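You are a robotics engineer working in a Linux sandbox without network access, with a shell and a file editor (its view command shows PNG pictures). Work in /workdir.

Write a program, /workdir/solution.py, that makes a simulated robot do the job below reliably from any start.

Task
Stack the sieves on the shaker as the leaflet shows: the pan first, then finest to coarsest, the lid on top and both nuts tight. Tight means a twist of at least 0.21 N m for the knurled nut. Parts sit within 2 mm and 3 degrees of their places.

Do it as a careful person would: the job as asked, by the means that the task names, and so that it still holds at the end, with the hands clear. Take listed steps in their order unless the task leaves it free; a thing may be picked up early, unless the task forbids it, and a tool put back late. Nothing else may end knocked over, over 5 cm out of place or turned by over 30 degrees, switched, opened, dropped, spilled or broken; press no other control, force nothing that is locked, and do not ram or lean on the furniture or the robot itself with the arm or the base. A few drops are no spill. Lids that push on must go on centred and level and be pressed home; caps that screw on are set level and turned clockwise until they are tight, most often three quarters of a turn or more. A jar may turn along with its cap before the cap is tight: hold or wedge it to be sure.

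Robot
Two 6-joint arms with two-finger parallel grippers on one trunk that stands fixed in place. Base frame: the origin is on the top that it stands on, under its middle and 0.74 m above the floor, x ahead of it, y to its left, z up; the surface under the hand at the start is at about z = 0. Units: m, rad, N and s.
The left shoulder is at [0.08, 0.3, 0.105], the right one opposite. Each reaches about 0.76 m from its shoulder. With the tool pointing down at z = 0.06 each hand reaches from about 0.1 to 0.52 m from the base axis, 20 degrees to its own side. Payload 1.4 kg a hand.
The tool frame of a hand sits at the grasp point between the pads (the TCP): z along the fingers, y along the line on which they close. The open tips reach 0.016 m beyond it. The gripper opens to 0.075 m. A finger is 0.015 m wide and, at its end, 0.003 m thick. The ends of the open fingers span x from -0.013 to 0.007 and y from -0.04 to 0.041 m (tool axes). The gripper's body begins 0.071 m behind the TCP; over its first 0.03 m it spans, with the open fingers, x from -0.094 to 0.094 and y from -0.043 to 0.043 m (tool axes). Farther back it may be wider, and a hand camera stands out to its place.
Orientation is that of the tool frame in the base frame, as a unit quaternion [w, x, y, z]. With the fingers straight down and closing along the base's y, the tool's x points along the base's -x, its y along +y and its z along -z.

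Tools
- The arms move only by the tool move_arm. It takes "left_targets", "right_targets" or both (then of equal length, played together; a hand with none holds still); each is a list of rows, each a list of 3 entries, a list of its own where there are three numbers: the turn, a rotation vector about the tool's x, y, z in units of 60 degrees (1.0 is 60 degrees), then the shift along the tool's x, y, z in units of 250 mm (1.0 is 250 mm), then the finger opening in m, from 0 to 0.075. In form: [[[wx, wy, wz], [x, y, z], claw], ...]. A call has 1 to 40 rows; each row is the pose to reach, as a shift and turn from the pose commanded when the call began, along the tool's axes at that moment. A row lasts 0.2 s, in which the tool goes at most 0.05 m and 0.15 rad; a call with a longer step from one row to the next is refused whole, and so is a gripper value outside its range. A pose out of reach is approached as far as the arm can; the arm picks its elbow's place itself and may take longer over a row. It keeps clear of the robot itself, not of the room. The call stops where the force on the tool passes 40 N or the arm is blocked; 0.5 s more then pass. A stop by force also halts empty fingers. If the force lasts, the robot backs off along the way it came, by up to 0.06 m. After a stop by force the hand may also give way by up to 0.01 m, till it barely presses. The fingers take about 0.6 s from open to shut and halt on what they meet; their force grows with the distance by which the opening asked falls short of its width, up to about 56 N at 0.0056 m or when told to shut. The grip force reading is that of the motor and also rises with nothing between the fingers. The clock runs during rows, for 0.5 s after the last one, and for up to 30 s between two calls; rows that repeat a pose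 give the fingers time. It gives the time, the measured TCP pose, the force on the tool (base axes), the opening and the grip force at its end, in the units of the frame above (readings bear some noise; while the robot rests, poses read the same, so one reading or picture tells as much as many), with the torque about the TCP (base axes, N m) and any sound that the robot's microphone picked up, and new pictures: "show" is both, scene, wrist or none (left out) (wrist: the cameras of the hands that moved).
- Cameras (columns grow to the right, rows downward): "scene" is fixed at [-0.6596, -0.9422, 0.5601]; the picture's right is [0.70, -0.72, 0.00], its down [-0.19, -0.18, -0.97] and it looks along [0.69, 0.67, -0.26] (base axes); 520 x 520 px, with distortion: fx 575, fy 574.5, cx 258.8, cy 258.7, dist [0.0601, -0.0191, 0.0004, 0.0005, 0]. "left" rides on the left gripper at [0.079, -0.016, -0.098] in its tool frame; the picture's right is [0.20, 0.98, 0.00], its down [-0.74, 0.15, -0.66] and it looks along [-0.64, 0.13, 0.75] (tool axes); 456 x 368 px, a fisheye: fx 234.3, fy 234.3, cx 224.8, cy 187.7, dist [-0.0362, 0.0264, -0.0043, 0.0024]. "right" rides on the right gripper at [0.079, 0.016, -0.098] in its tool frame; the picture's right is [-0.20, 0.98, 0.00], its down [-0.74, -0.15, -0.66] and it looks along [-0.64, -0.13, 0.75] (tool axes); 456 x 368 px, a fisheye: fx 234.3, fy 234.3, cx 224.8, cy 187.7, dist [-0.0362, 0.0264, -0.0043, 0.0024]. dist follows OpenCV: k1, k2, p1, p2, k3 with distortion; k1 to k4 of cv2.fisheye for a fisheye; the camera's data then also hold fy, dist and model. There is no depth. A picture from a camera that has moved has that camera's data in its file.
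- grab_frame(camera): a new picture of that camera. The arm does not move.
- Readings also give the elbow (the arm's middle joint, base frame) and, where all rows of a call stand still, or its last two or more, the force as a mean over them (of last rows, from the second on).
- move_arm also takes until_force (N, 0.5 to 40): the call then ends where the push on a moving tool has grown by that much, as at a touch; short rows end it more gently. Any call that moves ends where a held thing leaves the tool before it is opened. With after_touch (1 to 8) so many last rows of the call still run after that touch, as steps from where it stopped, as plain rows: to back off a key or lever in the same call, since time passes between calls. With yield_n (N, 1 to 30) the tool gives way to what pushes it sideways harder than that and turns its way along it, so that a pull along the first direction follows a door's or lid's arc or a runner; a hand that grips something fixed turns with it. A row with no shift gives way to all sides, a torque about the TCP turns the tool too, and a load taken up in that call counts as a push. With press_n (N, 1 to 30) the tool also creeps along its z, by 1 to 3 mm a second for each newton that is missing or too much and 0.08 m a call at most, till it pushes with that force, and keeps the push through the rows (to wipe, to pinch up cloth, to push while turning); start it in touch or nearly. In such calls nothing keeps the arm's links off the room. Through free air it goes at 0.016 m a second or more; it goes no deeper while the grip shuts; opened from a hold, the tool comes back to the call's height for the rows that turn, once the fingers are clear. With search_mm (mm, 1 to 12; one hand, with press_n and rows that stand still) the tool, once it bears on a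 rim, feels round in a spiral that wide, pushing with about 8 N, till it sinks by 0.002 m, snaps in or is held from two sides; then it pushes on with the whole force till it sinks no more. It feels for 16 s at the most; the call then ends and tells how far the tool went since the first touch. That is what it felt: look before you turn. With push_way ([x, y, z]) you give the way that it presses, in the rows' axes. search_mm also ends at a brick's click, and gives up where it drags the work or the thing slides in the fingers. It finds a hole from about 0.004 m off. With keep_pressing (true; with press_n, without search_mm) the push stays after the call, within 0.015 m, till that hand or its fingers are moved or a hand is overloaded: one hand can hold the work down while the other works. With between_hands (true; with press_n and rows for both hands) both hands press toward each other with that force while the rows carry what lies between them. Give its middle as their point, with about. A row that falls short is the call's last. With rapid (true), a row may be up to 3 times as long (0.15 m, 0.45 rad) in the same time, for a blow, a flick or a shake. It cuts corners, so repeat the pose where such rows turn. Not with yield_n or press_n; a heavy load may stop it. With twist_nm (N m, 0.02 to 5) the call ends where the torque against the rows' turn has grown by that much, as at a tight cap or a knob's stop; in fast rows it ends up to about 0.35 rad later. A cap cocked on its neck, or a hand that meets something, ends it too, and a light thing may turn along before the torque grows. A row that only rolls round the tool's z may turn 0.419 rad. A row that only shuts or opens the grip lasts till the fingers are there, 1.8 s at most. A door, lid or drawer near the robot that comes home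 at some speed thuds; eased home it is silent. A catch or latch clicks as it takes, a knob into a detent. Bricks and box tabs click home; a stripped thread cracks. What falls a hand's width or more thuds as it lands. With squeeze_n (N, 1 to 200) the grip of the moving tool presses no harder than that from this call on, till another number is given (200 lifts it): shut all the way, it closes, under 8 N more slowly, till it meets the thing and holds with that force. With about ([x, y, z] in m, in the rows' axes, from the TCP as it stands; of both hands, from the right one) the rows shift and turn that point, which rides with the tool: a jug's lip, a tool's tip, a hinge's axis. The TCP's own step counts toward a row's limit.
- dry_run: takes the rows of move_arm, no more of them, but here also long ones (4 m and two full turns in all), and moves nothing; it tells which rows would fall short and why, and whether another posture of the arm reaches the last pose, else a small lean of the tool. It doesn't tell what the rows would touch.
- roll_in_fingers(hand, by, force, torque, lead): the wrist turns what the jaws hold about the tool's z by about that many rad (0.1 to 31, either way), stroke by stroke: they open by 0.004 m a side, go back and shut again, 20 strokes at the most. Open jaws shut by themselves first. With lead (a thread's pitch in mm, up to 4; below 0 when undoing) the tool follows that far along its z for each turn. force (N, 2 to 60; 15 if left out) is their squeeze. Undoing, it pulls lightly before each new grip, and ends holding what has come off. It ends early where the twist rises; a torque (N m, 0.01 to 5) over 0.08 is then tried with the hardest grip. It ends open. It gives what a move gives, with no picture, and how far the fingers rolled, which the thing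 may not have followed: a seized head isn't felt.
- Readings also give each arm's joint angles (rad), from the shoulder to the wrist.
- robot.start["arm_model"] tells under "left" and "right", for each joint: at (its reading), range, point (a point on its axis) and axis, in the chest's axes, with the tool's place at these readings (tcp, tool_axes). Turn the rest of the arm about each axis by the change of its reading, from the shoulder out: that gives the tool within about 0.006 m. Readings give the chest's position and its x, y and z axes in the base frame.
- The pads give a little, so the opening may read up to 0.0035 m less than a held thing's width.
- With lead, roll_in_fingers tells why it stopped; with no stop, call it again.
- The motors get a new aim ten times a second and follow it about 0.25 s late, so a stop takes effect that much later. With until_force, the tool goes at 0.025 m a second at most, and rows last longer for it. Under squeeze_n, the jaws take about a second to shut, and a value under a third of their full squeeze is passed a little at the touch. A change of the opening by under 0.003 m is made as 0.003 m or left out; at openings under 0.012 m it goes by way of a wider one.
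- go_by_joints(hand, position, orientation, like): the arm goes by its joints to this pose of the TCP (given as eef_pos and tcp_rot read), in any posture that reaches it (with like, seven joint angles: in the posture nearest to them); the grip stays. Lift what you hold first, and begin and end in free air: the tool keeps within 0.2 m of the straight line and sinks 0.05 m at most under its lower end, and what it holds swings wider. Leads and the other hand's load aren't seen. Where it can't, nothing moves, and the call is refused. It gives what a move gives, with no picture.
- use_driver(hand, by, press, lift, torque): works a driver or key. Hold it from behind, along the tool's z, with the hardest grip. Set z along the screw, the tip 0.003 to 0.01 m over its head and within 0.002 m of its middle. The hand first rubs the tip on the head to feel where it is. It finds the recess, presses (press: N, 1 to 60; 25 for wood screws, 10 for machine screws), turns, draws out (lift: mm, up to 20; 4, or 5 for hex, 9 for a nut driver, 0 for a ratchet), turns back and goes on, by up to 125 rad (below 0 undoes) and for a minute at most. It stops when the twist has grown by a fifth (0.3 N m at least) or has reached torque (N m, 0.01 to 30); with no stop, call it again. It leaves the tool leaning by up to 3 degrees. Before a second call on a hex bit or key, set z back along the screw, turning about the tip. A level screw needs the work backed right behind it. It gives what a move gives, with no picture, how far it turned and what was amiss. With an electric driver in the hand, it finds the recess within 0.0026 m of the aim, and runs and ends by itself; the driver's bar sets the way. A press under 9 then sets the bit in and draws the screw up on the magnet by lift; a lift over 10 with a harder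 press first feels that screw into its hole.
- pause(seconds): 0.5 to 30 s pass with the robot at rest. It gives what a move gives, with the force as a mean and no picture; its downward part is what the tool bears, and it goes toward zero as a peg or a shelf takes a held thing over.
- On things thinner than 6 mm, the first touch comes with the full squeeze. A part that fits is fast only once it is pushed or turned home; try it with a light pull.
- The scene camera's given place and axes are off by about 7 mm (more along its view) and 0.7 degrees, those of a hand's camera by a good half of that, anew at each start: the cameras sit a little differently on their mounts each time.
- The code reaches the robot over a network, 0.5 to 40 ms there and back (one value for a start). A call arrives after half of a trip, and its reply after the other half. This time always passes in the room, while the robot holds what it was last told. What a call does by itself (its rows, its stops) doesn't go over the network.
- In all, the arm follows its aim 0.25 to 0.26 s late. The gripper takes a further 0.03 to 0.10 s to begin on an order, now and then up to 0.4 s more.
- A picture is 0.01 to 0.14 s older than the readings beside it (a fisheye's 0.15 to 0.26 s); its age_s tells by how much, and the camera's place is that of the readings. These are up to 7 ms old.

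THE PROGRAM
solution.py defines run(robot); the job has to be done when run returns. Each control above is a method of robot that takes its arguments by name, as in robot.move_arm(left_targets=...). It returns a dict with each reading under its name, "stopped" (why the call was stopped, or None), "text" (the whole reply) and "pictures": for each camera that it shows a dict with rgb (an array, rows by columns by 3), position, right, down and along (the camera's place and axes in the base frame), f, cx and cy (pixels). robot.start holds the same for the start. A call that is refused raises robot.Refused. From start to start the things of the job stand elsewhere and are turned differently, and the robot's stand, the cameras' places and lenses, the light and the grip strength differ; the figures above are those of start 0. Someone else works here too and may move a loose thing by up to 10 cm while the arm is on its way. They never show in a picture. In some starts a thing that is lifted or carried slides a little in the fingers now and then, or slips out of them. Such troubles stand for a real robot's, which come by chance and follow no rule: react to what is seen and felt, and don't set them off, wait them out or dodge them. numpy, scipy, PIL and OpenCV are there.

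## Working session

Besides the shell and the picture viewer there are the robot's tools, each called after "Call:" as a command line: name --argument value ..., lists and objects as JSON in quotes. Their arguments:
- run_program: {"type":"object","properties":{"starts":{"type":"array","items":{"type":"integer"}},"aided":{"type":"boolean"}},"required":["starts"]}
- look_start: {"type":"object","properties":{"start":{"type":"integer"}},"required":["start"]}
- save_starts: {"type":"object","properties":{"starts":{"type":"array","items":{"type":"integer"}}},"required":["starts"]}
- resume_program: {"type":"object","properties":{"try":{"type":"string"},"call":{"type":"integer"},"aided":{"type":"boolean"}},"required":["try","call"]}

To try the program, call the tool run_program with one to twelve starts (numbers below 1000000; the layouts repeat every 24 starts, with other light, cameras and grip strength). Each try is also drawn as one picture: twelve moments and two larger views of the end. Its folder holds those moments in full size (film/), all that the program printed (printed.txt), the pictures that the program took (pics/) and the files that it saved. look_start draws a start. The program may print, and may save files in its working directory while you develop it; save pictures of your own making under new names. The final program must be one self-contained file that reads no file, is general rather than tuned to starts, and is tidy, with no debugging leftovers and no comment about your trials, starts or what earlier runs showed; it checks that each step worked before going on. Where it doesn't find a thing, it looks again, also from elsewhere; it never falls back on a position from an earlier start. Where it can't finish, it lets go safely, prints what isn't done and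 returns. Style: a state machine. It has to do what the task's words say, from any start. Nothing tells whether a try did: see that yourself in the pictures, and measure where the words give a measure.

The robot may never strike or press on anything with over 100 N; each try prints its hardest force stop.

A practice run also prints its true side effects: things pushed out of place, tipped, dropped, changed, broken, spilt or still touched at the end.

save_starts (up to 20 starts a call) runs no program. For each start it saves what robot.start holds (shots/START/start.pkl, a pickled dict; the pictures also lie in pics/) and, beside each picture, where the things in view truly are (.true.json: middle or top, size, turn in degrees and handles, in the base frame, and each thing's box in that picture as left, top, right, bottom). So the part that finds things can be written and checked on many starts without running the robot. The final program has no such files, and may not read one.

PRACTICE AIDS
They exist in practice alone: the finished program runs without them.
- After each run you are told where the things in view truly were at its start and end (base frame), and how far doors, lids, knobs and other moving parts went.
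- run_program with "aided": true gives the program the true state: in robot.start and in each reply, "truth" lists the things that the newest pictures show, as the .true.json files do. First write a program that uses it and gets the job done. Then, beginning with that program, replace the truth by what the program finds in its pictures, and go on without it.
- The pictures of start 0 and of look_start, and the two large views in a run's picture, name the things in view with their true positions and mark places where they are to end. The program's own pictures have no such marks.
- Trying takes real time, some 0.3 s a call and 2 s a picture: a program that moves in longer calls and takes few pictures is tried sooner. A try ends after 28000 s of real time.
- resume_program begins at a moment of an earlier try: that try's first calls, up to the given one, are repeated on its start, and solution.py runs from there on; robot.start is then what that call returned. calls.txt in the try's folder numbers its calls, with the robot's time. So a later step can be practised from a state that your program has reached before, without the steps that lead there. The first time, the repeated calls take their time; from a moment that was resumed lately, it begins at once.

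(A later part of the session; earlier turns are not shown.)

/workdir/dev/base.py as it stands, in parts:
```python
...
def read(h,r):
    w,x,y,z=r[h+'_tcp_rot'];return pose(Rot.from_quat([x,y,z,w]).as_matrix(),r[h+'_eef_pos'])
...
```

```bash
cd /workdir && sed -n 192,725p solution.py
```

```text
# ------------------------------------------------------------------ what is known

WANDER = np.radians([0.2, 0.2, 0.25, 0.3, 0.3, 0.3])  # the share of the joint errors that changes with posture


class World:
    """Kalman filter over the errors of the arms and cameras and the poses of the things."""

    def __init__(self, joints):
        spreads = {}
        for side in SIDES:
            spreads[side, 'zero'] = np.radians([1.0, 1.0, 1.2, 2.5, 2.0, 2.5])
            spreads[side, 'wander'] = WANDER
            spreads[side, 'base'] = [0.006, 0.006, 0.002]
            spreads[side, 'mount'] = [0.004] * 3 + [0.008] * 3
        for name in PARTS + UNNAMED + ['shaker']:
            spreads[name] = [0.0] * 6
        ends = np.cumsum([len(s) for s in spreads.values()])
        self.slot = {key: slice(end - len(s), end) for (key, s), end in zip(spreads.items(), ends)}
        self.mean = np.zeros(ends[-1])
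        self.cov = np.diag(np.concatenate(list(spreads.values())) ** 2)
        self.joints = dict(joints)
        self.known = set()
        self.attitude = {}  # name: the rotation from which its small angles in the state count
        self.holder = {}  # name: (side, frame in the tool in which its pose is kept)
        self.sites = []  # where things have been seen to stand

    def part(self, key, state=None):
        return (self.mean if state is None else state)[..., self.slot[key]]

    def joint_error(self, side, state=None):
        return self.part((side, 'zero'), state) + self.part((side, 'wander'), state)

    def tool(self, side, state=None):
        joints = self.joints[side] + self.joint_error(side, state)
        return shift(self.part((side, 'base'), state)) @ forward(side, joints)

    def joints_for(self, side, tools):
        """The readings at which the tool truly is at these poses."""
        return backward(side, shift(-self.part((side, 'base'))) @ tools) - self.joint_error(side)

    def mount(self, side, state=None):
        return camera_mount(side) @ upright(self.part((side, 'mount'), state))

    def camera(self, side, state=None):
        return self.tool(side, state) @ self.mount(side, state)

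    def pose(self, name, state=None):
        if name in self.holder:
            return self.tool(self.holder[name][0], state) @ self.in_tool(name, state)
        return upright(self.part(name, state)) @ self.attitude[name]

    def in_tool(self, name, state=None):
        return self.holder[name][1] @ upright(self.part(name, state)) @ self.attitude[name]

    def standing(self, but=()):
        return {name: self.pose(name) for name in sorted(self.known) if name not in self.holder and name not in but}

    def linearise(self, pose_at):
        """A pose that depends on the state, and its derivative by the state."""
        poses = pose_at(self.mean + 1e-6 * np.eye(len(self.mean) + 1, len(self.mean), -1))
        return poses[0], step_between(poses[0], poses[1:]).T / 1e-6

    def expect(self, pose_at):
        pose, slope = self.linearise(pose_at)
        return pose, slope @ self.cov @ slope.T

    def observe(self, pose_at, measured, weight):
        """Take in a measured pose with the information matrix weight."""
        prior = self.mean.copy()
        for _ in range(3):
            pose, slope = self.linearise(pose_at)
            gain = self.cov @ slope.T @ np.linalg.solve(np.eye(6) + weight @ slope @ self.cov @ slope.T, weight)
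            self.mean = prior + gain @ (step_between(pose, measured) + slope @ (self.mean - prior))
        self.cov -= gain @ slope @ self.cov
        self.cov = (self.cov + self.cov.T) / 2

    def arm_moved(self, side, joints):
        distance = length(joints - self.joints[side])
        self.joints[side] = joints
        if distance > 0.003:
            keep, slot = np.exp(-0.04 - distance / 0.8), self.slot[side, 'wander']
            self.mean[slot] *= keep
            self.cov[slot] *= keep
            self.cov[:, slot] *= keep
            self.loosen((side, 'wander'), WANDER * np.sqrt(1 - keep ** 2))

    def loosen(self, key, spread):
        """Allow for a change by this much; that of a held thing is given in the tool's axes."""
        axes = np.kron(np.eye(2), self.holder[key][1][:3, :3]) if key in self.holder else np.eye(len(spread))
        self.cov[self.slot[key], self.slot[key]] += axes.T @ np.diag(np.square(spread)) @ axes

    def put(self, name, pose, spread):
        """Start afresh on a thing that stands at this pose."""
        self.derive(name, lambda state: np.tile(pose, (len(state), 1, 1)), spread)

    def derive(self, name, pose_at, spread, holder=None):
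        """Set a thing's pose (in its holder's frame) to a function of the state."""
        slot = self.slot[name]
        pose, slope = self.linearise(pose_at)
        change = np.eye(len(self.mean))
        change[slot] = slope
        self.cov = change @ self.cov @ change.T
        self.mean[slot] = *pose[:3, 3], 0, 0, 0
        self.attitude[name] = shift(-pose[:3, 3]) @ pose
        self.known.add(name)
        self.holder.pop(name, None)
        if holder:
            self.holder[name] = holder
        self.loosen(name, spread)

    def attach(self, name, side, spread, across):
        """The fingers have shut on a thing and drawn its origin to this y of the tool."""
        frame = inverse(self.tool(side)) @ shift(self.pose(name)[:3, 3])
        self.derive(name, lambda s: inverse(self.tool(side, s) @ frame) @ self.pose(name, s), spread, (side, frame))
        pinched = self.in_tool(name)
        pinched[Y, 3] = across
        self.observe(lambda state: self.in_tool(name, state), pinched, np.diag([0, 0.0004 ** -2, 0, 0, 0, 0]))

    def allow_slide(self, name):
        """A held thing may sink between the pads and pivot about them."""
        into = inverse(self.holder[name][1])
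        pivot = np.r_[np.cross(into[:3, Y], self.part(name)[:3] - carry(into, [PAD])[0]), into[:3, Y]]
        ways = np.array([0.003 * np.r_[UP, 0, 0, 0], 0.06 * pivot])
        self.cov[self.slot[name], self.slot[name]] += ways.T @ ways
        self.loosen(name, [0.0002, 0.0001, 0.0002, 0.004, 0, 0.004])

    def detach(self, name, spread):
        self.derive(name, lambda state: self.pose(name, state), spread)

    def rename(self, old, new):
        self.derive(new, lambda state: self.pose(old, state), [0] * 6)
        self.forget(old)

    def forget(self, name):
        self.holder.pop(name, None)
        self.known.discard(name)


# ------------------------------------------------------------------ what the things look like

# A tint says how brightness, red minus green and green minus blue change towards the inside of an edge.
DARK, BRIGHT, ANY = (-1, 0, 0), (1, 0, 0), (1, 1.5, 1.5)
BRASS, GREYER, DARK_GREY = (-0.3, 0.6, 1.2), (-0.3, -1.2, -1.6), (-0.8, -0.8, -1.1)
BAND_TINT = {'blue sieve': (0, -0.33, -0.94), 'green sieve': (0, -0.73, 0.68), 'yellow sieve': (0, 0.24, 0.97),
             'red sieve': (0, 1, 0), 'black sieve': DARK}
# Radius and height of the circles that show on the rounded edges of the things.
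CIRCLES = {
    'bore': [0.0502, 0.0335], 'band top': [0.0519, 0.0328], 'band foot': [0.0519, 0.0089], 'pan top': [0.0518, 0.0332],
    'pan rim': [0.051, 0.0338], 'pan shoulder': [0.0518, 0.0083], 'pan foot': [0.048, 0.0003],
    'disc near': [0.054, 0.0136], 'disc far': [0.0534, 0.0144], 'disc foot': [0.0535, 0.0062],
    'knob top': [0.0117, 0.0384], 'knob foot': [0.0126, 0.0155],
    'bush near': [0.0117, 0.0215], 'bush far': [0.0114, 0.0225],
    'bush foot': [0.0115, 0.0069], 'bush bore': [0.0041, 0.022],
    'nut top': [0.0134, 0.015], 'nut foot': [0.0131, 0.0045], 'nut bore': [0.0041, 0.015],
    'collar foot': [0.0085, 0.0008], 'collar bore': [0.0041, 0.0],
    'seat bore': [0.0497, 0.0533], 'seat top': [0.0555, 0.0533], 'seat floor': [0.0497, 0.045],
    'rod top': [0.0029, 0.2491]}
# Outline of a finger in the tool frame, with y counted from its pad.
FINGER_OUTER = np.array([(0.007, 0.0032, 0.0170), (0.007, 0.0080, -0.010), (0.007, 0.0205, -0.040)])
FINGER_INNER = np.array([(0.007, 0.0004, 0.0174), (-0.0057, 0.0, 0.016), (-0.0521, 0.0028, -0.035)])


def solids(name):
    """Upright cylinders (x, y, radius, bottom, top) that make up a thing, in its own frame."""
    if name in NUTS:
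        return [(0, 0, NUT_R, COLLAR_H, NUT_H), (0, 0, COLLAR_R, 0, COLLAR_H)]
    if name == 'lid':
        return ([(0, 0, LID_R, LID_SKIRT, LID_TOP), (0, 0, 0.049, 0, LID_SKIRT), (0, 0, KNOB_R, LID_TOP, KNOB_TOP)]
                + [(x, 0, BUSH_R, LID_SKIRT, BUSH_TOP) for x in (-ROD_Y, ROD_Y)])
    if name == 'shaker':
        return [(0, 0, PLATE_X, 0, PLATE_TOP)] + [(0, y, ROD_R, 0, ROD_TOP) for y in (-ROD_Y, ROD_Y)]
    return [(0, 0, RING_R, RING_SKIRT - 0.002, RING_H), (0, 0, 0.049, 0, RING_SKIRT)]


def lowest(name, pose):
    """The height of a thing's lowest point."""
    return min(carry(pose, [(x, y, bottom), (x, y, top)])[:, 2].min() - radius * np.sin(lean_of(pose))
               for x, y, radius, bottom, top in solids(name))


def edge(points, along, inward, tint):
    """Samples of an edge: the point, the stretch that it stands for, the way to the inside (or 0) and the tint."""
    return np.stack(np.broadcast_arrays(points, along, np.asarray(inward, float), np.asarray(tint, float)), 1)


def line(start, end, inward, tint, count):
    start, end = np.asarray(start, float), np.asarray(end, float)
    along = (end - start) / count
    return edge(start + (np.arange(count)[:, None] + 0.5) * along, along, inward, tint)


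def arc(eye, circle, facing, inward, tint, count, centre=(0, 0)):
    """One of the CIRCLES: its near side (facing 1), far side (-1) or all of it (0); inward is (to the axis, up)."""
    radius, height = CIRCLES[circle]
    angle = (np.arange(count) + 0.5) * 2 * np.pi / count
    out = np.c_[np.cos(angle), np.sin(angle), np.zeros(count)]
    points = np.r_[centre, height] + radius * out
    samples = edge(points, np.cross(UP, out) * radius * 2 * np.pi / count, inward[1] * UP - inward[0] * out, tint)
    return samples[facing * (out * (eye - points)).sum(1) >= abs(facing) * 0.08 * length(eye - points)]


def flanks(eye, centre, radius, bottom, top, tint, count=6):
    """The two outlines of an upright cylinder."""
    to_eye = eye[:2] - centre
    spread = np.arccos(min(radius / length(to_eye), 1))
    lines = []
    for angle in np.arctan2(to_eye[1], to_eye[0]) + np.array([spread, -spread]):
        out = np.array([np.cos(angle), np.sin(angle), 0])
        foot = np.r_[centre, 0] + radius * out
        lines.append(line(foot + bottom * UP, foot + top * UP, -out * (tint != ANY), tint, count))
    return np.vstack(lines)


def ring_edges(name, eye):
    """From afar the near side of the thin rim is one edge only. The pan's wall mirrors the table."""
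    close = length(eye) < 0.23
    if name == 'pan' and not close:
        return [arc(eye, 'bore', 0, (1, 0), GREYER, 96)]
    if name == 'pan':
        return [arc(eye, 'bore', 1, (1, 0), DARK_GREY, 96), arc(eye, 'pan top', 1, (0, 1), BRIGHT, 72),
                arc(eye, 'pan rim', -1, (0, 0), ANY, 96), arc(eye, 'pan shoulder', 1, (0, 0), ANY, 72),
                arc(eye, 'pan foot', 1, (0, 0), ANY, 72), flanks(eye, (0, 0), RING_R, 0.009, 0.032, ANY)]
    bore = arc(eye, 'bore', 0 if close else -1, (1, 0), DARK, 96)
    if name in BAND_TINT:
        tint = BAND_TINT[name]
        return [bore, flanks(eye, (0, 0), RING_R, 0.010, 0.032, tint),
                arc(eye, 'band top', 1, (0, -1), tint, 120), arc(eye, 'band foot', 1, (0, 1), tint, 120)]
    return [bore, flanks(eye, (0, 0), RING_R, 0.009, 0.032, ANY),
            arc(eye, 'band top', 1, (0, 0), ANY, 96), arc(eye, 'band foot', 1, (0, 0), ANY, 96)]


def lid_edges(eye):
    edges = [arc(eye, 'disc near', 1, (0, 1), BRIGHT, 96), arc(eye, 'disc far', -1, (0, 0), ANY, 96),
             arc(eye, 'disc foot', 1, (0, 0), ANY, 72),
             arc(eye, 'knob top', -1, (1, 0), DARK, 30), arc(eye, 'knob foot', 1, (1, 0), DARK, 30),
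             flanks(eye, (0, 0), KNOB_R, LID_TOP + 0.003, KNOB_TOP - 0.003, DARK)]
    for centre in (-ROD_Y, 0), (ROD_Y, 0):
        edges += [arc(eye, 'bush near', 1, (0, 1), BRIGHT, 24, centre),
                  arc(eye, 'bush far', -1, (0, 0), ANY, 24, centre),
                  arc(eye, 'bush foot', 1, (0, 0), ANY, 24, centre),
                  arc(eye, 'bush bore', 0, (1, 0), DARK, 16, centre),
                  flanks(eye, centre, BUSH_R, LID_SKIRT + 0.002, BUSH_TOP - 0.002, ANY)]
    return edges


def nut_edges(eye):
    """Only its outline and its bore show well, from whichever side a nut is seen."""
    circles = [arc(eye, circle, up * np.sign(eye[2] - CIRCLES[circle][1]), (1, up), BRASS, count)
               for circle, up, count in (('nut top', -1, 40), ('nut foot', 1, 40), ('collar foot', 1, 24))]
    outline = np.vstack(circles + [flanks(eye, (0, 0), NUT_R, COLLAR_H + 0.001, NUT_H - 0.001, BRASS, 4),
                                   flanks(eye, (0, 0), COLLAR_R, 0.001, COLLAR_H - 0.001, BRASS, 2)])
    return [outline[unhidden(outline[:, 0], 2 * outline[:, 0] - eye, solids(NUTS[0]))],
            arc(eye, 'nut bore' if eye[2] > COLLAR_H else 'collar bore', 0, (1, 0), (-0.5, -0.3, -0.6), 16)]


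def shaker_edges(eye):
    edges = [arc(eye, 'seat bore', 0, (1, 0), (-2, 0, 0), 72), arc(eye, 'seat top', 1, (1, 0), (2, 0, 0), 72),
             arc(eye, 'seat floor', -1, (1, 0), (2, 0, 0), 72)]
    corners = np.array([(1, -1), (1, 1), (-1, 1), (-1, -1)]) * [PLATE_X, PLATE_Y]
    for start, end in zip(corners, np.roll(corners, -1, 0)):
        out = np.r_[start + end, 0] / length(start + end)
        height = PLATE_FOOT if out[:2] @ (eye[:2] - start) > 0 else PLATE_TOP
        margin = 0.04 * (end - start)
        edges.append(line([*start + margin, height], [*end - margin, height], -out, DARK, 30))
    for y in (-ROD_Y, ROD_Y):
        edges += [flanks(eye, (0, y), ROD_R, 0.06, ROD_TOP - 0.004, ANY, 45),
                  arc(eye, 'rod top', -1 if eye[2] > ROD_TOP else 1, (0, 0), ANY, 10, (0, y))]
    return edges


def finger_edges(gap):
    edges = []
    for sign in (1, -1):
        outer, inner = ((points + [0, gap / 2, 0]) * [1, sign, 1] for points in (FINGER_OUTER, FINGER_INNER))
        edges += [line(outer[0], outer[1], (0, -sign, 0), DARK, 14), line(outer[1], outer[2], (0, -sign, 0), DARK, 20),
                  line(inner[1], inner[2], (0, sign, 0), DARK, 36), line(inner[0], inner[1], (0, sign, 0), DARK, 6),
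                  line(inner[0], outer[0], -UP, DARK, 3)]
    return np.vstack(edges)


def hand_hulls(gap):
    """Convex pieces of the hand that its camera sees, in the tool frame."""
    cuts = [(-0.013, 0.003, 0.016), (-0.025, 0.007, -0.01), (-0.075, 0.026, -0.052), (-0.088, 0.026, -0.068)]
    rings = np.array([[(x, y + gap / 2, z) for x in (back, 0.008) for y in (0, thick)] for back, thick, z in cuts])
    fingers = [np.vstack(rings[k:k + 2]) * [1, sign, 1] for k in range(3) for sign in (1, -1)]
    return fingers + [grid((-0.09, 0.01), np.linspace(-0.05, 0.05, 5), (-0.063, -0.16))]


def unhidden(points, eye, blocks):
    """Which points can be seen from the eye past the cylinders."""
    free = np.ones(len(points), bool)
    sight = eye - points
    for x, y, radius, bottom, top in blocks:
        levels = np.array([[bottom + 0.0006], [top - 0.0006]])
        first, last = np.sort((levels - points[:, 2]) / sight[:, 2], 0).clip(0, 1)
        offset = points[:, :2] - (x, y)
        nearest = np.clip(-(offset * sight[:, :2]).sum(1) / (sight[:, :2] ** 2).sum(1), first, last)
        free &= (last <= first) | (length(offset + nearest[:, None] * sight[:, :2]) > radius - 0.0006)
    return free


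def past_shaker(points, eye):
    """Which points of the shaker's frame can be seen from the eye past its plate and its foot."""
    corners = (SHAKER_BOXES - 0.001)[:, None] * np.array([-1, 1])[:, None, None, None]
    first, last = np.sort((corners - points) / (eye - points), 0).clip(0, 1)
    return (first.max(-1) >= last.min(-1)).all(0)


def thing_edges(name, eye):
    """The edges of a thing that show from an eye in its own frame."""
    if name in NUTS:
        edges = nut_edges(eye)
    elif name == 'lid':
        edges = lid_edges(eye)
    elif name == 'shaker':
        edges = shaker_edges(eye)
    else:
        edges = ring_edges(name, eye)
    edges = np.vstack(edges)
    return edges[unhidden(edges[:, 0], eye, solids(name))]


# ------------------------------------------------------------------ fitting edges in a picture

FAINT = 0.025  # relative change of brightness per pixel at which an edge counts half


@dataclass
class Fit:
    pose: np.ndarray  # in the camera frame
    weight: np.ndarray  # its information matrix
    middle: np.ndarray  # of the edges that show
    score: float  # the share of these edges that were found
    extent: float  # their length in pixels
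    surprise: float  # squared Mahalanobis distance from the expected pose

    @property
    def merit(self):
        return self.score - 0.004 * self.surprise


class View:
    """One fisheye picture of a hand camera."""

    def __init__(self, picture, gains, blur):
        self.focal = np.array([picture['f'], picture.get('fy', picture['f'])])
        self.centre = np.array([picture['cx'], picture['cy']])
        self.dist = picture['dist']
        self.rgb = cv2.GaussianBlur(picture['rgb'].astype(np.float32) * np.float32(gains), (0, 0), blur)
        red, green, blue = np.moveaxis(self.rgb, 2, 0)
        self.planes = np.dstack([self.rgb.mean(2), red - green, green - blue])
        self.all_pixels = np.dstack(np.mgrid[:red.shape[0], :red.shape[1]][::-1])
        self.valid = length((self.all_pixels - self.centre) / self.focal) < 1.01
        self.valid[:3] = self.valid[-3:] = self.valid[:, :3] = self.valid[:, -3:] = False
        self.blockers = {}  # name: pose in the camera frame
        self.slopes = {}

    def bend(self, angle):
        square = angle * angle
        k1, k2, k3, k4 = self.dist
        return 1 + square * (k1 + square * (k2 + square * (k3 + square * k4)))

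    def pixels(self, points):
        aside = np.hypot(points[..., 0], points[..., 1]) + 1e-9
        angle = np.arctan2(aside, points[..., 2])
        return self.centre + self.focal * points[..., :2] * (angle * self.bend(angle) / aside)[..., None]

    def rays(self, pixels):
        offset = (pixels - self.centre) / self.focal
        angle = bent = length(offset) + 1e-9
        for _ in range(6):
            angle = bent / self.bend(angle)
        return np.concatenate([offset * (np.sin(angle) / bent)[..., None], np.cos(angle)[..., None]], -1)

    @cached_property
    def all_rays(self):
        return self.rays(self.all_pixels)

    def cells(self, pixels):
        rows, columns = self.valid.shape
        return (np.clip(pixels[..., 1] + 0.5, 0, rows - 1).astype(int),
                np.clip(pixels[..., 0] + 0.5, 0, columns - 1).astype(int))

    def mask_hand(self, mount, gap):
        mask = np.zeros(self.valid.shape, np.uint8)
        for hull in hand_hulls(gap):
            corners = self.pixels(carry(inverse(mount), hull)).round().astype(np.int32)
            cv2.fillConvexPoly(mask, cv2.convexHull(corners), 1)
        self.valid &= cv2.dilate(mask, cv2.getStructuringElement(cv2.MORPH_ELLIPSE, (7, 7))) == 0

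    def mask_balls(self, centres, radii):
        mask = np.zeros(self.valid.shape, np.uint8)
        for pixel, centre, radius in zip(self.pixels(centres), centres, radii):
            if centre[2] > 0:
                cv2.circle(mask, tuple(pixel.astype(int).tolist()), int(self.focal[0] * radius / length(centre)), 1, -1)
        self.valid &= mask == 0

    def colours(self, points):
        """Brightness, and red minus green and green minus blue as shares of it, at points of the camera frame."""
        planes = self.planes[self.cells(self.pixels(points))]
        return np.concatenate([planes[..., :1], planes[..., 1:] / (planes[..., :1] + 1)], -1)

    def colours_on(self, name, pose, points):
        """The colours at those points of a thing's frame that show."""
        points = carry(pose, points)
        return self.colours(points[self.shows(points, name)])

    def shows(self, points, but=None):
        """Which points of the camera frame lie in the picture, hidden by neither the hand nor another thing."""
        free = self.valid[self.cells(self.pixels(points))]
        for name, pose in self.blockers.items():
            if name != but and free.any():
                into = inverse(pose)
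                free &= unhidden(carry(into, points), into[:3, 3], solids(name))
                if name == 'shaker':
                    free &= past_shaker(carry(into, points), into[:3, 3])
        return free

    def project(self, edges, pose):
        """Pixels, normals (towards the inside) and pixel lengths of edge samples at the pose(s)."""
        pixels, ahead, inside = (self.pixels(carry(pose, edges[:, 0] + 0.01 * way))
                                 for way in (0, edges[:, 1], 0.01 * edges[:, 2]))
        along = (ahead - pixels) * 100
        stretch = length(along) + 1e-9
        normals = along[..., ::-1] * [1, -1] / stretch[..., None]
        normals *= np.where((normals * (inside - pixels)).sum(-1) < 0, -1, 1)[..., None]
        return pixels, normals, stretch

    def motion(self, edges, pose, normals):
        """How far each sample moves along its normal for a step of the pose."""
        points = carry(pose, edges[:, 0])
        moved = self.pixels(points + 1e-6 * np.eye(3)[:, None]) - self.pixels(points)
        by_shift = (moved * normals).sum(-1).T / 1e-6
        return np.c_[by_shift, np.cross(points - pose[:3, 3], by_shift)]

    @staticmethod
    def response(slope, edges):
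        tinted = slope * edges[:, 3]
        return np.where(edges[:, 2].any(1), tinted.sum(-1).clip(0), length(tinted))

    def match(self, edges, poses, blur):
        """A quick score of how well the edges fit at each of many poses."""
        if blur not in self.slopes:
            soft = cv2.GaussianBlur(self.planes, (0, 0), blur)
            scale = np.hypot(1, blur) / 8 / (soft[..., :1] + 20)
            self.slopes[blur] = [cv2.Sobel(soft, -1, 1 - k, k) * scale for k in (0, 1)]
        scores = []
        for batch in np.array_split(poses, len(poses) // 1000 + 1):
            pixels, normals, stretch = self.project(edges, batch)
            cells = self.cells(pixels)
            right, down = (slope[cells] for slope in self.slopes[blur])
            across = self.response(right * normals[..., :1] + down * normals[..., 1:], edges) ** 2
            astray = length((down * normals[..., :1] - right * normals[..., 1:]) * edges[:, 3]) ** 2
            each = np.where(self.valid[cells], across / (across + 6 * astray + FAINT ** 2), 0.25)
            scores.append((each * stretch).sum(1) / (stretch.sum(1) + 1e-9))
        return np.concatenate(scores)

    def offsets(self, edges, pixels, normals, reach):
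        """For each sample the way along its normal to the likeliest edge, and the trust in it."""
        half = int(np.ceil(5 * reach)) + 2
        way = np.arange(-half, half + 1)[:, None] * 0.5
        along = normals[:, ::-1] * [1, -1]
        profile = sum(cv2.remap(self.planes, np.float32(pixels + way[..., None] * normals + side * along), None,
                                cv2.INTER_LINEAR, borderMode=cv2.BORDER_REPLICATE) for side in (-1.2, 0, 1.2)) / 3
        strength = self.response((profile[2:] - profile[:-2]) / (profile[..., :1].mean(0) + 20), edges)
        before, here, after = strength[:-2], strength[1:-1], strength[2:]
        peak = (here > before) & (here >= after)
        place = way[2:-2] + 0.25 * peak * (before - after) / np.minimum(before - 2 * here + after, -1e-9)
        trust = peak * here ** 2 / (here ** 2 + FAINT ** 2) * np.exp(-0.5 * (place / reach) ** 2)
        best = (trust * here ** 0.3).argmax(0), np.arange(len(edges))
        return place[best], trust[best]

    def visible(self, name, pose, edges=None):
        edges = thing_edges(name, inverse(pose)[:3, 3]) if edges is None else edges
        return edges[self.shows(carry(pose, edges[:, 0]), name)]

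    def share(self, name, pose):
        """How much of a thing's edges the picture would show."""
        edges = thing_edges(name, inverse(pose)[:3, 3])
        stretch = length(edges[:, 1])
        return stretch @ self.shows(carry(pose, edges[:, 0]), name) / (stretch.sum() + 1e-9)

    def refine(self, name, pose, expected, cov, edges=None):
        stiffness = np.linalg.inv(cov + 1e-9 * np.eye(6))
        for reach in (2.5, 1.8, 1.3, 1.0, 0.8, 0.8):
            seen = self.visible(name, pose, edges)
            if len(seen) < 8:
                return None
            pixels, normals, stretch = self.project(seen, pose)
            offset, trust = self.offsets(seen, pixels, normals, reach)
            motion = self.motion(seen, pose, normals)
            weighted = motion.T * trust * np.minimum(stretch / 3, 1) / (1.2 * reach) ** 2
            weight, pull = weighted @ motion, weighted @ offset
            alone = nudge(pose, np.linalg.solve(weight + np.diag([400] * 3 + [25] * 3), pull))
            pose = nudge(pose, np.linalg.solve(weight + stiffness, pull - stiffness @ step_between(expected, pose)))
        drift = step_between(expected, pose)
        return Fit(alone, weight, carry(pose, seen[:, 0]).mean(0), trust @ stretch / stretch.sum(), stretch.sum(),
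                   drift @ stiffness @ drift)

    def fit(self, name, expected, cov, edges=None):
        """Find a thing near its expected pose in the camera frame; None if too little of it shows."""
        seen = self.visible(name, expected, edges)
        if len(seen) < 8:
            return None
        motion = self.motion(seen, expected, self.project(seen, expected)[1])
        root = np.linalg.cholesky(cov + 1e-9 * np.eye(6))
        _, spread, ways = np.linalg.svd(motion @ root / np.sqrt(len(seen)), full_matrices=False)
        starts = [expected]
        if spread[0] > 0.7:
            spread = spread[:4].clip(1e-6)
            pitch = 1.5
            while np.prod(2 * np.floor(3 * spread / pitch) + 1) > 4000:
                pitch *= 1.15
            tries = grid(*[np.arange(-int(3 * s / pitch), int(3 * s / pitch) + 1) * pitch / s for s in spread])
            tries = tries[length(tries) < 3.3]
            steps = tries @ ways[:4] @ root.T
            poses = shift(expected[:3, 3] + steps[:, :3])
            poses[:, :3, :3] = Rotation.from_rotvec(steps[:, 3:]).as_matrix() @ expected[:3, :3]
            scores = self.match(seen[::len(seen) // 70 + 1], poses, 1.0 if pitch < 2 else 2.0)
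            scores -= 0.004 * length(tries) ** 2
            for _ in range(3):
                best = scores.argmax()
                if scores[best] > 0.15:
                    starts.append(poses[best])
                scores[length((tries - tries[best]) * spread) < 2.2 * pitch] = -1
        fits = [self.refine(name, start, expected, cov, edges) for start in starts]
        return max((fit for fit in fits if fit), key=lambda fit: fit.merit, default=None)


# ------------------------------------------------------------------ keeping clear

FINGER_BALLS = np.array(  # x, y from the pad, z, radius
    [(x, 0.001, 0.012, 0.004) for x in (-0.009, 0.003)]
```

```bash
cd /workdir && python - <<'E'
import ast,re,collections
src=open('solution.py').read()
t=ast.parse(src)
names=[]
for n in t.body:
    if isinstance(n,(ast.FunctionDef,ast.ClassDef)):
        names.append(n.name)
        if isinstance(n,ast.ClassDef):
            names+=[m.name for m in n.body if isinstance(m,ast.FunctionDef) and not m.name.startswith('__')]
    elif isinstance(n,ast.Assign):
        for tg in n.targets:
            names+=[x.id for x in ast.walk(tg) if isinstance(x,ast.Name)]
    elif isinstance(n,(ast.Import,ast.ImportFrom)):
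        names+=[(a.asname or a.name) for a in n.names]
for n in names:
    if len(re.findall(r'\b'+n+r'\b',src))<2: print('unused',n)
import symtable,builtins
top=symtable.symtable(src,'s','exec')
g={s.get_name() for s in top.get_symbols() if s.is_assigned() or s.is_imported() or s.is_namespace()}
def walk(tb):
    for s in tb.get_symbols():
        if s.is_global() and s.get_name() not in g and not hasattr(builtins,s.get_name()): print('undefined',tb.get_name(),s.get_name())
        if tb.get_type()=='function' and s.is_local() and not s.is_referenced() and not s.is_parameter() and s.get_name()!='_':
            if not any(s.get_name() in [x.get_name() for x in c.get_symbols()] for c in tb.get_children()): print('unused local',tb.get_name(),s.get_name())
    for c in tb.get_children(): walk(c)
walk(top)
print('ok')
E
```

```text
unused local blend step
unused local hand_hulls rings
unused local hand_hulls thick
unused local hand_hulls z
unused local match scale
unused local part_balls levels
unused local attitudes step
unused local __init__ pictures
unused local place_blockers into
unused local lead marks
unused local __init__ walls
unused local roomy_place there
unused local tipping both_tilts
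unused local strokes rating
unused local choose rods
ok
```

Call:
run_program --starts '[120,121,122,123,124,125,126,127,128,129,130,131]'

```text
start 120: the program ran to its end; ended at 1211 s after 483 calls; force stops 0; side effects: none; picture: runs/042_start120/film.png
truly, at the start (base frame, m): sieve pan middle [0.405, -0.407, 0.017], turned 177.0 degrees; blue sieve middle [0.236, 0.183, 0.017], turned -61.0 degrees; green sieve middle [0.299, -0.246, 0.017], turned -84.0 degrees; yellow sieve middle [0.392, 0.381, 0.017], turned -91.0 degrees; red sieve middle [0.248, 0.393, 0.017], turned -2.0 degrees; black sieve middle [0.432, 0.231, 0.017], turned -131.0 degrees; clamp lid middle [0.486, -0.186, 0.019], turned 100.0 degrees; knurled nut middle [0.3, -0.147, 0.008], turned -75.0 degrees; knurled nut middle [0.25, 0.032, 0.008], turned -48.0 degrees; leaflet middle [0.67, 0.312, 0.133], turned -90.0 degrees
truly, at the end (base frame, m): green sieve middle [0.368, 0.01, 0.116], turned 14.0 degrees; yellow sieve middle [0.367, 0.01, 0.142], turned -177.0 degrees; red sieve middle [0.367, 0.01, 0.168], turned -137.0 degrees; black sieve middle [0.368, 0.01, 0.194], turned -129.0 degrees; clamp lid middle [0.367, 0.01, 0.224], turned 90.0 degrees; knurled nut middle [0.368, -0.06, 0.235], turned 35.0 degrees
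The pan is in its place.
The blue sieve is in its place.
The green sieve is in its place.
The yellow sieve is in its place.
The red sieve is in its place.
Setback in lift: stopped in row 7 (left hand): the held thing left the tool; the commanded pose is now the measured one.
The black sieve is in its place.
Setback in lift: stopped in row 6 (right hand): the held thing left the tool; the commanded pose is now the measured one.
The lid is in its place.
The first nut is in its place.
The second nut is in its place.
The sieves are stacked, and the lid is clamped.

start 121: the program ran to its end; ended at 1214 s after 487 calls; force stops 0; side effects: none; picture: runs/042_start121/film.png
truly, at the start (base frame, m): sieve pan middle [0.277, -0.16, 0.017], turned 97.0 degrees; blue sieve middle [0.207, 0.26, 0.017], turned -32.0 degrees; green sieve middle [0.122, 0.091, 0.017], turned 18.0 degrees; yellow sieve middle [0.392, 0.524, 0.017], turned 145.0 degrees; red sieve middle [0.177, 0.436, 0.017], turned -62.0 degrees; black sieve middle [0.378, 0.327, 0.017], turned -45.0 degrees; clamp lid middle [0.5, -0.142, 0.019], turned -25.0 degrees; knurled nut middle [0.194, -0.037, 0.008], turned -60.0 degrees; knurled nut middle [0.333, -0.051, 0.008], turned -33.0 degrees; leaflet middle [0.67, 0.419, 0.133], turned -91.0 degrees
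truly, at the end (base frame, m): sieve pan middle [0.368, 0.11, 0.064], turned 152.0 degrees; blue sieve middle [0.368, 0.11, 0.09], turned -158.0 degrees; green sieve middle [0.369, 0.11, 0.116], turned -87.0 degrees; yellow sieve middle [0.368, 0.11, 0.142], turned 67.0 degrees; red sieve middle [0.368, 0.11, 0.168], turned 144.0 degrees; black sieve middle [0.368, 0.11, 0.194], turned -44.0 degrees; clamp lid middle [0.368, 0.11, 0.224], turned -90.0 degrees; knurled nut middle [0.368, 0.04, 0.234], turned -152.0 degrees; knurled nut middle [0.368, 0.18, 0.235], turned 20.0 degrees
The pan is in its place.
The blue sieve is in its place.
The green sieve is in its place.
The yellow sieve is in its place.
The red sieve is in its place.
The black sieve is in its place.
The lid is in its place.
The first nut is in its place.
The second nut is in its place.
The sieves are stacked, and the lid is clamped.

start 122: the program ran to its end; ended at 1479 s after 613 calls; force stops 0; side effects: none; picture: runs/042_start122/film.png
truly, at the start (base frame, m): sieve pan middle [0.283, -0.223, 0.017], turned 88.0 degrees; blue sieve middle [0.247, 0.308, 0.017], turned 36.0 degrees; green sieve middle [0.175, -0.077, 0.017], turned -99.0 degrees; yellow sieve middle [0.424, 0.52, 0.017], turned -48.0 degrees; red sieve middle [0.176, 0.475, 0.017], turned 98.0 degrees; black sieve middle [0.445, 0.3, 0.017], turned 102.0 degrees; clamp lid middle [0.451, -0.062, 0.019], turned -160.0 degrees; knurled nut middle [0.104, 0.073, 0.008], turned 116.0 degrees; knurled nut middle [0.493, 0.134, 0.008], turned 170.0 degrees; leaflet middle [0.624, 0.459, 0.133], turned -90.0 degrees
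truly, at the end (base frame, m): sieve pan middle [0.318, 0.11, 0.064], turned 71.0 degrees; blue sieve middle [0.318, 0.11, 0.09], turned -48.0 degrees; green sieve middle [0.318, 0.11, 0.116], turned -63.0 degrees; yellow sieve middle [0.318, 0.11, 0.142], turned -162.0 degrees; red sieve middle [0.318, 0.11, 0.168], turned -63.0 degrees; black sieve middle [0.318, 0.11, 0.194], turned 104.0 degrees; clamp lid middle [0.317, 0.11, 0.224], turned -90.0 degrees; knurled nut middle [0.318, 0.18, 0.234], turned 134.0 degrees; leaflet middle [0.624, 0.459, 0.133], turned -90.0 degrees
The pan is in its place.
The blue sieve is in its place.
The green sieve is in its place.
Setback in lift: stopped in row 9 (left hand): the held thing left the tool; the commanded pose is now the measured one.
The yellow sieve is in its place.
Setback in lift: stopped in row 5 (left hand): the held thing left the tool; the commanded pose is now the measured one.
The red sieve is in its place.
The black sieve is in its place.
The lid is in its place.
The first nut is in its place.
Setback in carry: stopped in row 6 (left hand): the held thing left the tool; the commanded pose is now the measured one.
Setback in carry: stopped in row 5 (left hand): the held thing left the tool; the commanded pose is now the measured one.
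The second nut is in its place.
The sieves are stacked, and the lid is clamped.

start 123: the program ran to its end; ended at 1143 s after 473 calls; force stops 0; side effects: none; picture: runs/042_start123/film.png
truly, at the start (base frame, m): sieve pan middle [0.131, -0.126, 0.017], turned 30.0 degrees; blue sieve middle [0.243, 0.364, 0.017], turned -145.0 degrees; green sieve middle [0.32, 0.015, 0.017], turned -111.0 degrees; yellow sieve middle [0.43, 0.599, 0.017], turned -171.0 degrees; red sieve middle [0.183, 0.603, 0.017], turned 127.0 degrees; black sieve middle [0.434, 0.449, 0.017], turned 90.0 degrees; clamp lid middle [0.512, -0.049, 0.019], turned -168.0 degrees; knurled nut middle [0.181, 0.128, 0.008], turned 104.0 degrees; knurled nut middle [0.121, 0.03, 0.008], turned 151.0 degrees; leaflet middle [0.664, 0.585, 0.133], turned -91.0 degrees
truly, at the end (base frame, m): sieve pan middle [0.368, 0.21, 0.064], turned 104.0 degrees; blue sieve middle [0.368, 0.21, 0.09], turned -77.0 degrees; green sieve middle [0.368, 0.21, 0.116], turned -110.0 degrees; yellow sieve middle [0.369, 0.209, 0.142], turned 146.0 degrees; knurled nut middle [0.368, 0.28, 0.234], turned 152.0 degrees
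The pan is in its place.
The blue sieve is in its place.
The green sieve is in its place.
The yellow sieve is in its place.
The red sieve is in its place.
The black sieve is in its place.
The lid is in its place.
The first nut is in its place.
The second nut is in its place.
The sieves are stacked, and the lid is clamped.

start 124: the program ran to its end; ended at 1226 s after 498 calls; force stops 1, the hardest at 50 N; side effects: none; picture: runs/042_start124/film.png
truly, at the start (base frame, m): sieve pan middle [0.168, -0.097, 0.017], turned 109.0 degrees; blue sieve middle [0.309, 0.394, 0.017], turned -56.0 degrees; green sieve middle [0.149, 0.13, 0.017], turned 102.0 degrees; yellow sieve middle [0.478, 0.401, 0.017], turned 99.0 degrees; red sieve middle [0.191, 0.568, 0.017], turned -112.0 degrees; black sieve middle [0.538, 0.22, 0.017], turned -121.0 degrees; clamp lid middle [0.422, -0.118, 0.019], turned 180.0 degrees; knurled nut middle [0.156, 0.253, 0.008], turned 82.0 degrees; knurled nut middle [0.298, 0.499, 0.008], turned 179.0 degrees; leaflet middle [0.667, 0.54, 0.133], turned -90.0 degrees
truly, at the end (base frame, m): sieve pan middle [0.368, 0.21, 0.064], turned 160.0 degrees; blue sieve middle [0.368, 0.21, 0.09], turned -75.0 degrees; green sieve middle [0.368, 0.21, 0.116], turned -115.0 degrees; yellow sieve middle [0.367, 0.21, 0.142], turned 69.0 degrees; red sieve middle [0.368, 0.21, 0.168], turned 84.0 degrees
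Setback in draw_back: stopped in row 7 (left hand): the force on the tool passed its limit at 50 N (the readings are from after the stop); the commanded pose is now the measured one.
The pan is in its place.
The blue sieve is in its place.
The green sieve is in its place.
Setback in carry: stopped in row 11 (left hand): the held thing left the tool; the commanded pose is now the measured one.
The yellow sieve is in its place.
The red sieve is in its place.
The black sieve is in its place.
The lid is in its place.
The first nut is in its place.
The second nut is in its place.
The sieves are stacked, and the lid is clamped.

start 125: the program ran to its end; ended at 1143 s after 454 calls; force stops 0; side effects: none; picture: runs/042_start125/film.png
truly, at the start (base frame, m): sieve pan middle [0.247, -0.349, 0.017], turned -81.0 degrees; blue sieve middle [0.191, 0.138, 0.017], turned 35.0 degrees; green sieve middle [0.188, -0.073, 0.017], turned -102.0 degrees; yellow sieve middle [0.524, 0.025, 0.017], turned 153.0 degrees; red sieve middle [0.29, 0.336, 0.017], turned -96.0 degrees; black sieve middle [0.463, 0.182, 0.017], turned 116.0 degrees; clamp lid middle [0.513, -0.294, 0.019], turned -98.0 degrees; knurled nut middle [0.442, 0.349, 0.008], turned 159.0 degrees; knurled nut middle [0.329, -0.17, 0.008], turned -142.0 degrees; leaflet middle [0.658, 0.359, 0.133], turned -89.0 degrees
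truly, at the end (base frame, m): sieve pan middle [0.368, 0.01, 0.064], turned 33.0 degrees; blue sieve middle [0.368, 0.01, 0.09], turned -28.0 degrees; green sieve middle [0.369, 0.01, 0.116], turned -70.0 degrees; yellow sieve middle [0.369, 0.01, 0.142], turned 178.0 degrees; red sieve middle [0.368, 0.01, 0.168], turned 145.0 degrees; black sieve middle [0.368, 0.01, 0.194], turned 125.0 degrees; clamp lid middle [0.368, 0.009, 0.224], turned -90.0 degrees; knurled nut middle [0.368, -0.06, 0.234], turned 104.0 degrees
The pan is in its place.
The blue sieve is in its place.
The green sieve is in its place.
The yellow sieve is in its place.
The red sieve is in its place.
The black sieve is in its place.
The lid is in its place.
The second nut is in its place.
The first nut is in its place.
The sieves are stacked, and the lid is clamped.

start 126: the program ran to its end; ended at 1412 s after 601 calls; force stops 0; side effects: none; picture: runs/042_start126/film.png
truly, at the start (base frame, m): sieve pan middle [0.35, -0.613, 0.017], turned 113.0 degrees; blue sieve middle [0.118, -0.141, 0.017], turned 154.0 degrees; green sieve middle [0.211, -0.367, 0.017], turned 115.0 degrees; yellow sieve middle [0.442, 0.189, 0.017], turned 156.0 degrees; red sieve middle [0.256, 0.18, 0.017], turned -164.0 degrees; black sieve middle [0.422, 0.028, 0.017], turned -173.0 degrees; clamp lid middle [0.539, -0.434, 0.019], turned 175.0 degrees; knurled nut middle [0.42, -0.36, 0.008], turned 74.0 degrees; knurled nut middle [0.192, 0.046, 0.008], turned -147.0 degrees; leaflet middle [0.669, 0.153, 0.133], turned -90.0 degrees
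truly, at the end (base frame, m): sieve pan middle [0.368, -0.19, 0.064], turned 96.0 degrees; blue sieve middle [0.368, -0.19, 0.09], turned -129.0 degrees; green sieve middle [0.368, -0.19, 0.116], turned -125.0 degrees; yellow sieve middle [0.369, -0.189, 0.142], turned 155.0 degrees; red sieve middle [0.369, -0.19, 0.168], turned 145.0 degrees; black sieve middle [0.368, -0.19, 0.194], turned -174.0 degrees; clamp lid middle [0.368, -0.191, 0.224], turned -90.0 degrees; knurled nut middle [0.368, -0.12, 0.234], turned 76.0 degrees; knurled nut middle [0.368, -0.26, 0.234], turned -1.0 degrees
The pan is in its place.
The blue sieve is in its place.
The green sieve is in its place.
The yellow sieve is in its place.
The red sieve is in its place.
The black sieve is in its place.
The lid is in its place.
The first nut is in its place.
The second nut is in its place.
The sieves are stacked, and the lid is clamped.

start 127: the program ran to its end; ended at 1214 s after 494 calls; force stops 0; side effects: none; picture: runs/042_start127/film.png
truly, at the start (base frame, m): sieve pan middle [0.427, -0.334, 0.017], turned -98.0 degrees; blue sieve middle [0.219, 0.27, 0.017], turned -80.0 degrees; green sieve middle [0.139, -0.029, 0.017], turned -93.0 degrees; yellow sieve middle [0.455, 0.449, 0.017], turned 77.0 degrees; red sieve middle [0.22, 0.477, 0.017], turned -149.0 degrees; black sieve middle [0.459, 0.26, 0.017], turned -78.0 degrees; clamp lid middle [0.566, -0.13, 0.019], turned 77.0 degrees; knurled nut middle [0.226, 0.129, 0.008], turned 54.0 degrees; knurled nut middle [0.247, -0.021, 0.008], turned -130.0 degrees; leaflet middle [0.667, 0.44, 0.133], turned -90.0 degrees
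truly, at the end (base frame, m): sieve pan middle [0.368, 0.11, 0.064], turned -70.0 degrees; blue sieve middle [0.368, 0.109, 0.09], turned 175.0 degrees; green sieve middle [0.368, 0.11, 0.116], turned -168.0 degrees; yellow sieve middle [0.368, 0.11, 0.142], turned -7.0 degrees; red sieve middle [0.368, 0.11, 0.168], turned 53.0 degrees; black sieve middle [0.368, 0.11, 0.194], turned -53.0 degrees; clamp lid middle [0.368, 0.11, 0.224], turned 90.0 degrees; knurled nut middle [0.368, 0.18, 0.235], turned 40.0 degrees
The pan is in its place.
The blue sieve is in its place.
The green sieve is in its place.
The yellow sieve is in its place.
The red sieve is in its place.
The black sieve is in its place.
The lid is in its place.
The first nut is in its place.
The second nut is in its place.
The sieves are stacked, and the lid is clamped.

start 128: the program ran to its end; ended at 1208 s after 488 calls; force stops 0; side effects: none; picture: runs/042_start128/film.png
truly, at the start (base frame, m): sieve pan middle [0.249, -0.261, 0.017], turned 8.0 degrees; blue sieve middle [0.288, 0.274, 0.017], turned -107.0 degrees; green sieve middle [0.216, -0.116, 0.017], turned 120.0 degrees; yellow sieve middle [0.418, 0.47, 0.017], turned -82.0 degrees; red sieve middle [0.162, 0.431, 0.017], turned 91.0 degrees; black sieve middle [0.444, 0.253, 0.017], turned -65.0 degrees; clamp lid middle [0.519, -0.168, 0.019], turned -123.0 degrees; knurled nut middle [0.185, 0.2, 0.008], turned 95.0 degrees; knurled nut middle [0.173, 0.007, 0.008], turned 15.0 degrees; leaflet middle [0.65, 0.434, 0.133], turned -91.0 degrees
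truly, at the end (base frame, m): blue sieve middle [0.368, 0.06, 0.09], turned -179.0 degrees; green sieve middle [0.369, 0.06, 0.116], turned 139.0 degrees; yellow sieve middle [0.368, 0.06, 0.142], turned -177.0 degrees; red sieve middle [0.368, 0.06, 0.168], turned -72.0 degrees; black sieve middle [0.368, 0.06, 0.194], turned -62.0 degrees; clamp lid middle [0.368, 0.06, 0.224], turned -90.0 degrees; knurled nut middle [0.368, -0.01, 0.234], turned -123.0 degrees
The pan is in its place.
The blue sieve is in its place.
The green sieve is in its place.
The yellow sieve is in its place.
The red sieve is in its place.
The black sieve is in its place.
The lid is in its place.
The first nut is in its place.
The second nut is in its place.
The sieves are stacked, and the lid is clamped.

start 129: the program ran to its end; ended at 1293 s after 515 calls; force stops 0; side effects: none; picture: runs/042_start129/film.png
truly, at the start (base frame, m): sieve pan middle [0.233, -0.352, 0.017], turned -55.0 degrees; blue sieve middle [0.227, 0.141, 0.017], turned 74.0 degrees; green sieve middle [0.21, -0.158, 0.017], turned -156.0 degrees; yellow sieve middle [0.443, 0.442, 0.017], turned -29.0 degrees; red sieve middle [0.246, 0.336, 0.017], turned 92.0 degrees; black sieve middle [0.447, 0.204, 0.017], turned -103.0 degrees; clamp lid middle [0.512, -0.18, 0.019], turned 74.0 degrees; knurled nut middle [0.222, 0.017, 0.008], turned 118.0 degrees; leaflet middle [0.662, 0.34, 0.133], turned -92.0 degrees
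truly, at the end (base frame, m): green sieve middle [0.368, 0.01, 0.116], turned -133.0 degrees; yellow sieve middle [0.368, 0.01, 0.142], turned -133.0 degrees; red sieve middle [0.368, 0.01, 0.168], turned -32.0 degrees; black sieve middle [0.368, 0.011, 0.194], turned -102.0 degrees; clamp lid middle [0.367, 0.01, 0.224], turned 90.0 degrees; knurled nut middle [0.368, -0.06, 0.235], turned 110.0 degrees
The pan is in its place.
The blue sieve is in its place.
The green sieve is in its place.
Setback in lift: stopped in row 7 (left hand): the held thing left the tool; the commanded pose is now the measured one.
The yellow sieve is in its place.
The red sieve is in its place.
The black sieve is in its place.
The lid is in its place.
The first nut is in its place.
Setback in carry: stopped in row 10 (left hand): the held thing left the tool; the commanded pose is now the measured one.
Setback in lift: stopped in row 9 (left hand): the held thing left the tool; the commanded pose is now the measured one.
The second nut is in its place.
Setback in tighten: the fingers missed the first nut.
The sieves are stacked, and the lid is clamped.

start 130: the program ran to its end; ended at 1187 s after 464 calls; force stops 0; side effects: none; picture: runs/042_start130/film.png
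truly, at the start (base frame, m): sieve pan middle [0.393, -0.405, 0.017], turned -92.0 degrees; blue sieve middle [0.174, -0.027, 0.017], turned 35.0 degrees; green sieve middle [0.225, -0.222, 0.017], turned 121.0 degrees; yellow sieve middle [0.461, 0.296, 0.017], turned -138.0 degrees; red sieve middle [0.253, 0.309, 0.017], turned 136.0 degrees; black sieve middle [0.477, 0.134, 0.017], turned 11.0 degrees; clamp lid middle [0.562, -0.257, 0.019], turned -71.0 degrees; knurled nut middle [0.372, -0.199, 0.008], turned 18.0 degrees; knurled nut middle [0.197, 0.128, 0.008], turned 48.0 degrees; leaflet middle [0.674, 0.32, 0.133], turned -90.0 degrees
truly, at the end (base frame, m): sieve pan middle [0.368, -0.04, 0.064], turned -68.0 degrees; blue sieve middle [0.368, -0.04, 0.09], turned 82.0 degrees; green sieve middle [0.368, -0.04, 0.116], turned -144.0 degrees; yellow sieve middle [0.368, -0.04, 0.142], turned 141.0 degrees; red sieve middle [0.368, -0.04, 0.168], turned 18.0 degrees; black sieve middle [0.368, -0.04, 0.194], turned 13.0 degrees; clamp lid middle [0.367, -0.04, 0.224], turned -90.0 degrees; knurled nut middle [0.368, -0.11, 0.234], turned 20.0 degrees
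The pan is in its place.
The blue sieve is in its place.
The green sieve is in its place.
The yellow sieve is in its place.
The red sieve is in its place.
The black sieve is in its place.
The lid is in its place.
The first nut is in its place.
The second nut is in its place.
The sieves are stacked, and the lid is clamped.

start 131: the program ran to its end; ended at 1239 s after 510 calls; force stops 0; side effects: none; picture: runs/042_start131/film.png
truly, at the start (base frame, m): sieve pan middle [0.354, -0.323, 0.017], turned -125.0 degrees; blue sieve middle [0.195, 0.278, 0.017], turned -19.0 degrees; green sieve middle [0.275, -0.075, 0.017], turned -152.0 degrees; yellow sieve middle [0.439, 0.522, 0.017], turned -161.0 degrees; red sieve middle [0.149, 0.45, 0.017], turned -132.0 degrees; black sieve middle [0.432, 0.346, 0.017], turned -12.0 degrees; clamp lid middle [0.545, -0.107, 0.019], turned -51.0 degrees; knurled nut middle [0.118, 0.141, 0.008], turned -58.0 degrees; knurled nut middle [0.238, 0.094, 0.008], turned -92.0 degrees; leaflet middle [0.648, 0.351, 0.133], turned -89.0 degrees
truly, at the end (base frame, m): sieve pan middle [0.369, 0.11, 0.064], turned -34.0 degrees; blue sieve middle [0.369, 0.11, 0.09], turned -129.0 degrees; green sieve middle [0.369, 0.11, 0.116], turned -151.0 degrees; yellow sieve middle [0.368, 0.11, 0.142], turned 125.0 degrees; red sieve middle [0.369, 0.11, 0.168], turned 65.0 degrees; black sieve middle [0.368, 0.11, 0.194], turned -64.0 degrees; clamp lid middle [0.368, 0.11, 0.224], turned -90.0 degrees; knurled nut middle [0.368, 0.04, 0.234], turned 107.0 degrees; knurled nut middle [0.368, 0.18, 0.235], turned -89.0 degrees
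The pan is in its place.
The blue sieve is in its place.
The green sieve is in its place.
The yellow sieve is in its place.
The red sieve is in its place.
The black sieve is in its place.
The lid is in its place.
The first nut is in its place.
The second nut is in its place.
The sieves are stacked, and the lid is clamped.
```

```bash
cd /workdir && cmp solution.py dev/final_b.py && echo same
cat dev/endpics.py; ls runs/042_start124 runs/042_start124/film; ls runs/042_start124/pics | head; head -12 runs/042_start124/calls.txt
```

```text
same
import sys, glob, os
from PIL import Image, ImageDraw
runs = sys.argv[2:]
n = int(sys.argv[1])
rows=[]
for r in runs:
    fs = sorted(glob.glob(f'runs/{r}/pics/*.png'), key=lambda f:int(os.path.basename(f).split('_')[0]))[-n:]
    rows.append([(f, Image.open(f).convert('RGB')) for f in fs])
W,H=456,368
im=Image.new('RGB',(W*n,H*len(rows)))
d=ImageDraw.Draw(im)
for i,row in enumerate(rows):
    for j,(f,p) in enumerate(row):
        im.paste(p.resize((W,H)),(j*W,i*H)); d.text((j*W+3,i*H+3),f[5:],fill=(255,0,0))
im.save('view/a.png')
runs/042_start124:
calls.txt
film
film.png
pics
printed.txt
solution.py

runs/042_start124/film:
00_0s.png
01_46s.png
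02_89s.png
03_135s.png
04_198s.png
05_279s.png
06_402s.png
07_555s.png
08_769s.png
09_903s.png
10_1061s.png
11_1226s.png
000_left.json
000_left.png
000_right.json
000_right.png
000_scene.json
000_scene.png
009_left.json
009_left.png
011_right.json
011_right.png
1 3.6 s go_by_joints
2 6.1 s go_by_joints
3 7.4 s move_arm
4 9.4 s move_arm
5 10.2 s go_by_joints
6 12.2 s move_arm
7 12.2 s grab_frame
8 16.2 s move_arm
9 16.3 s grab_frame
10 22.2 s move_arm
11 22.2 s grab_frame
12 26.2 s move_arm
```

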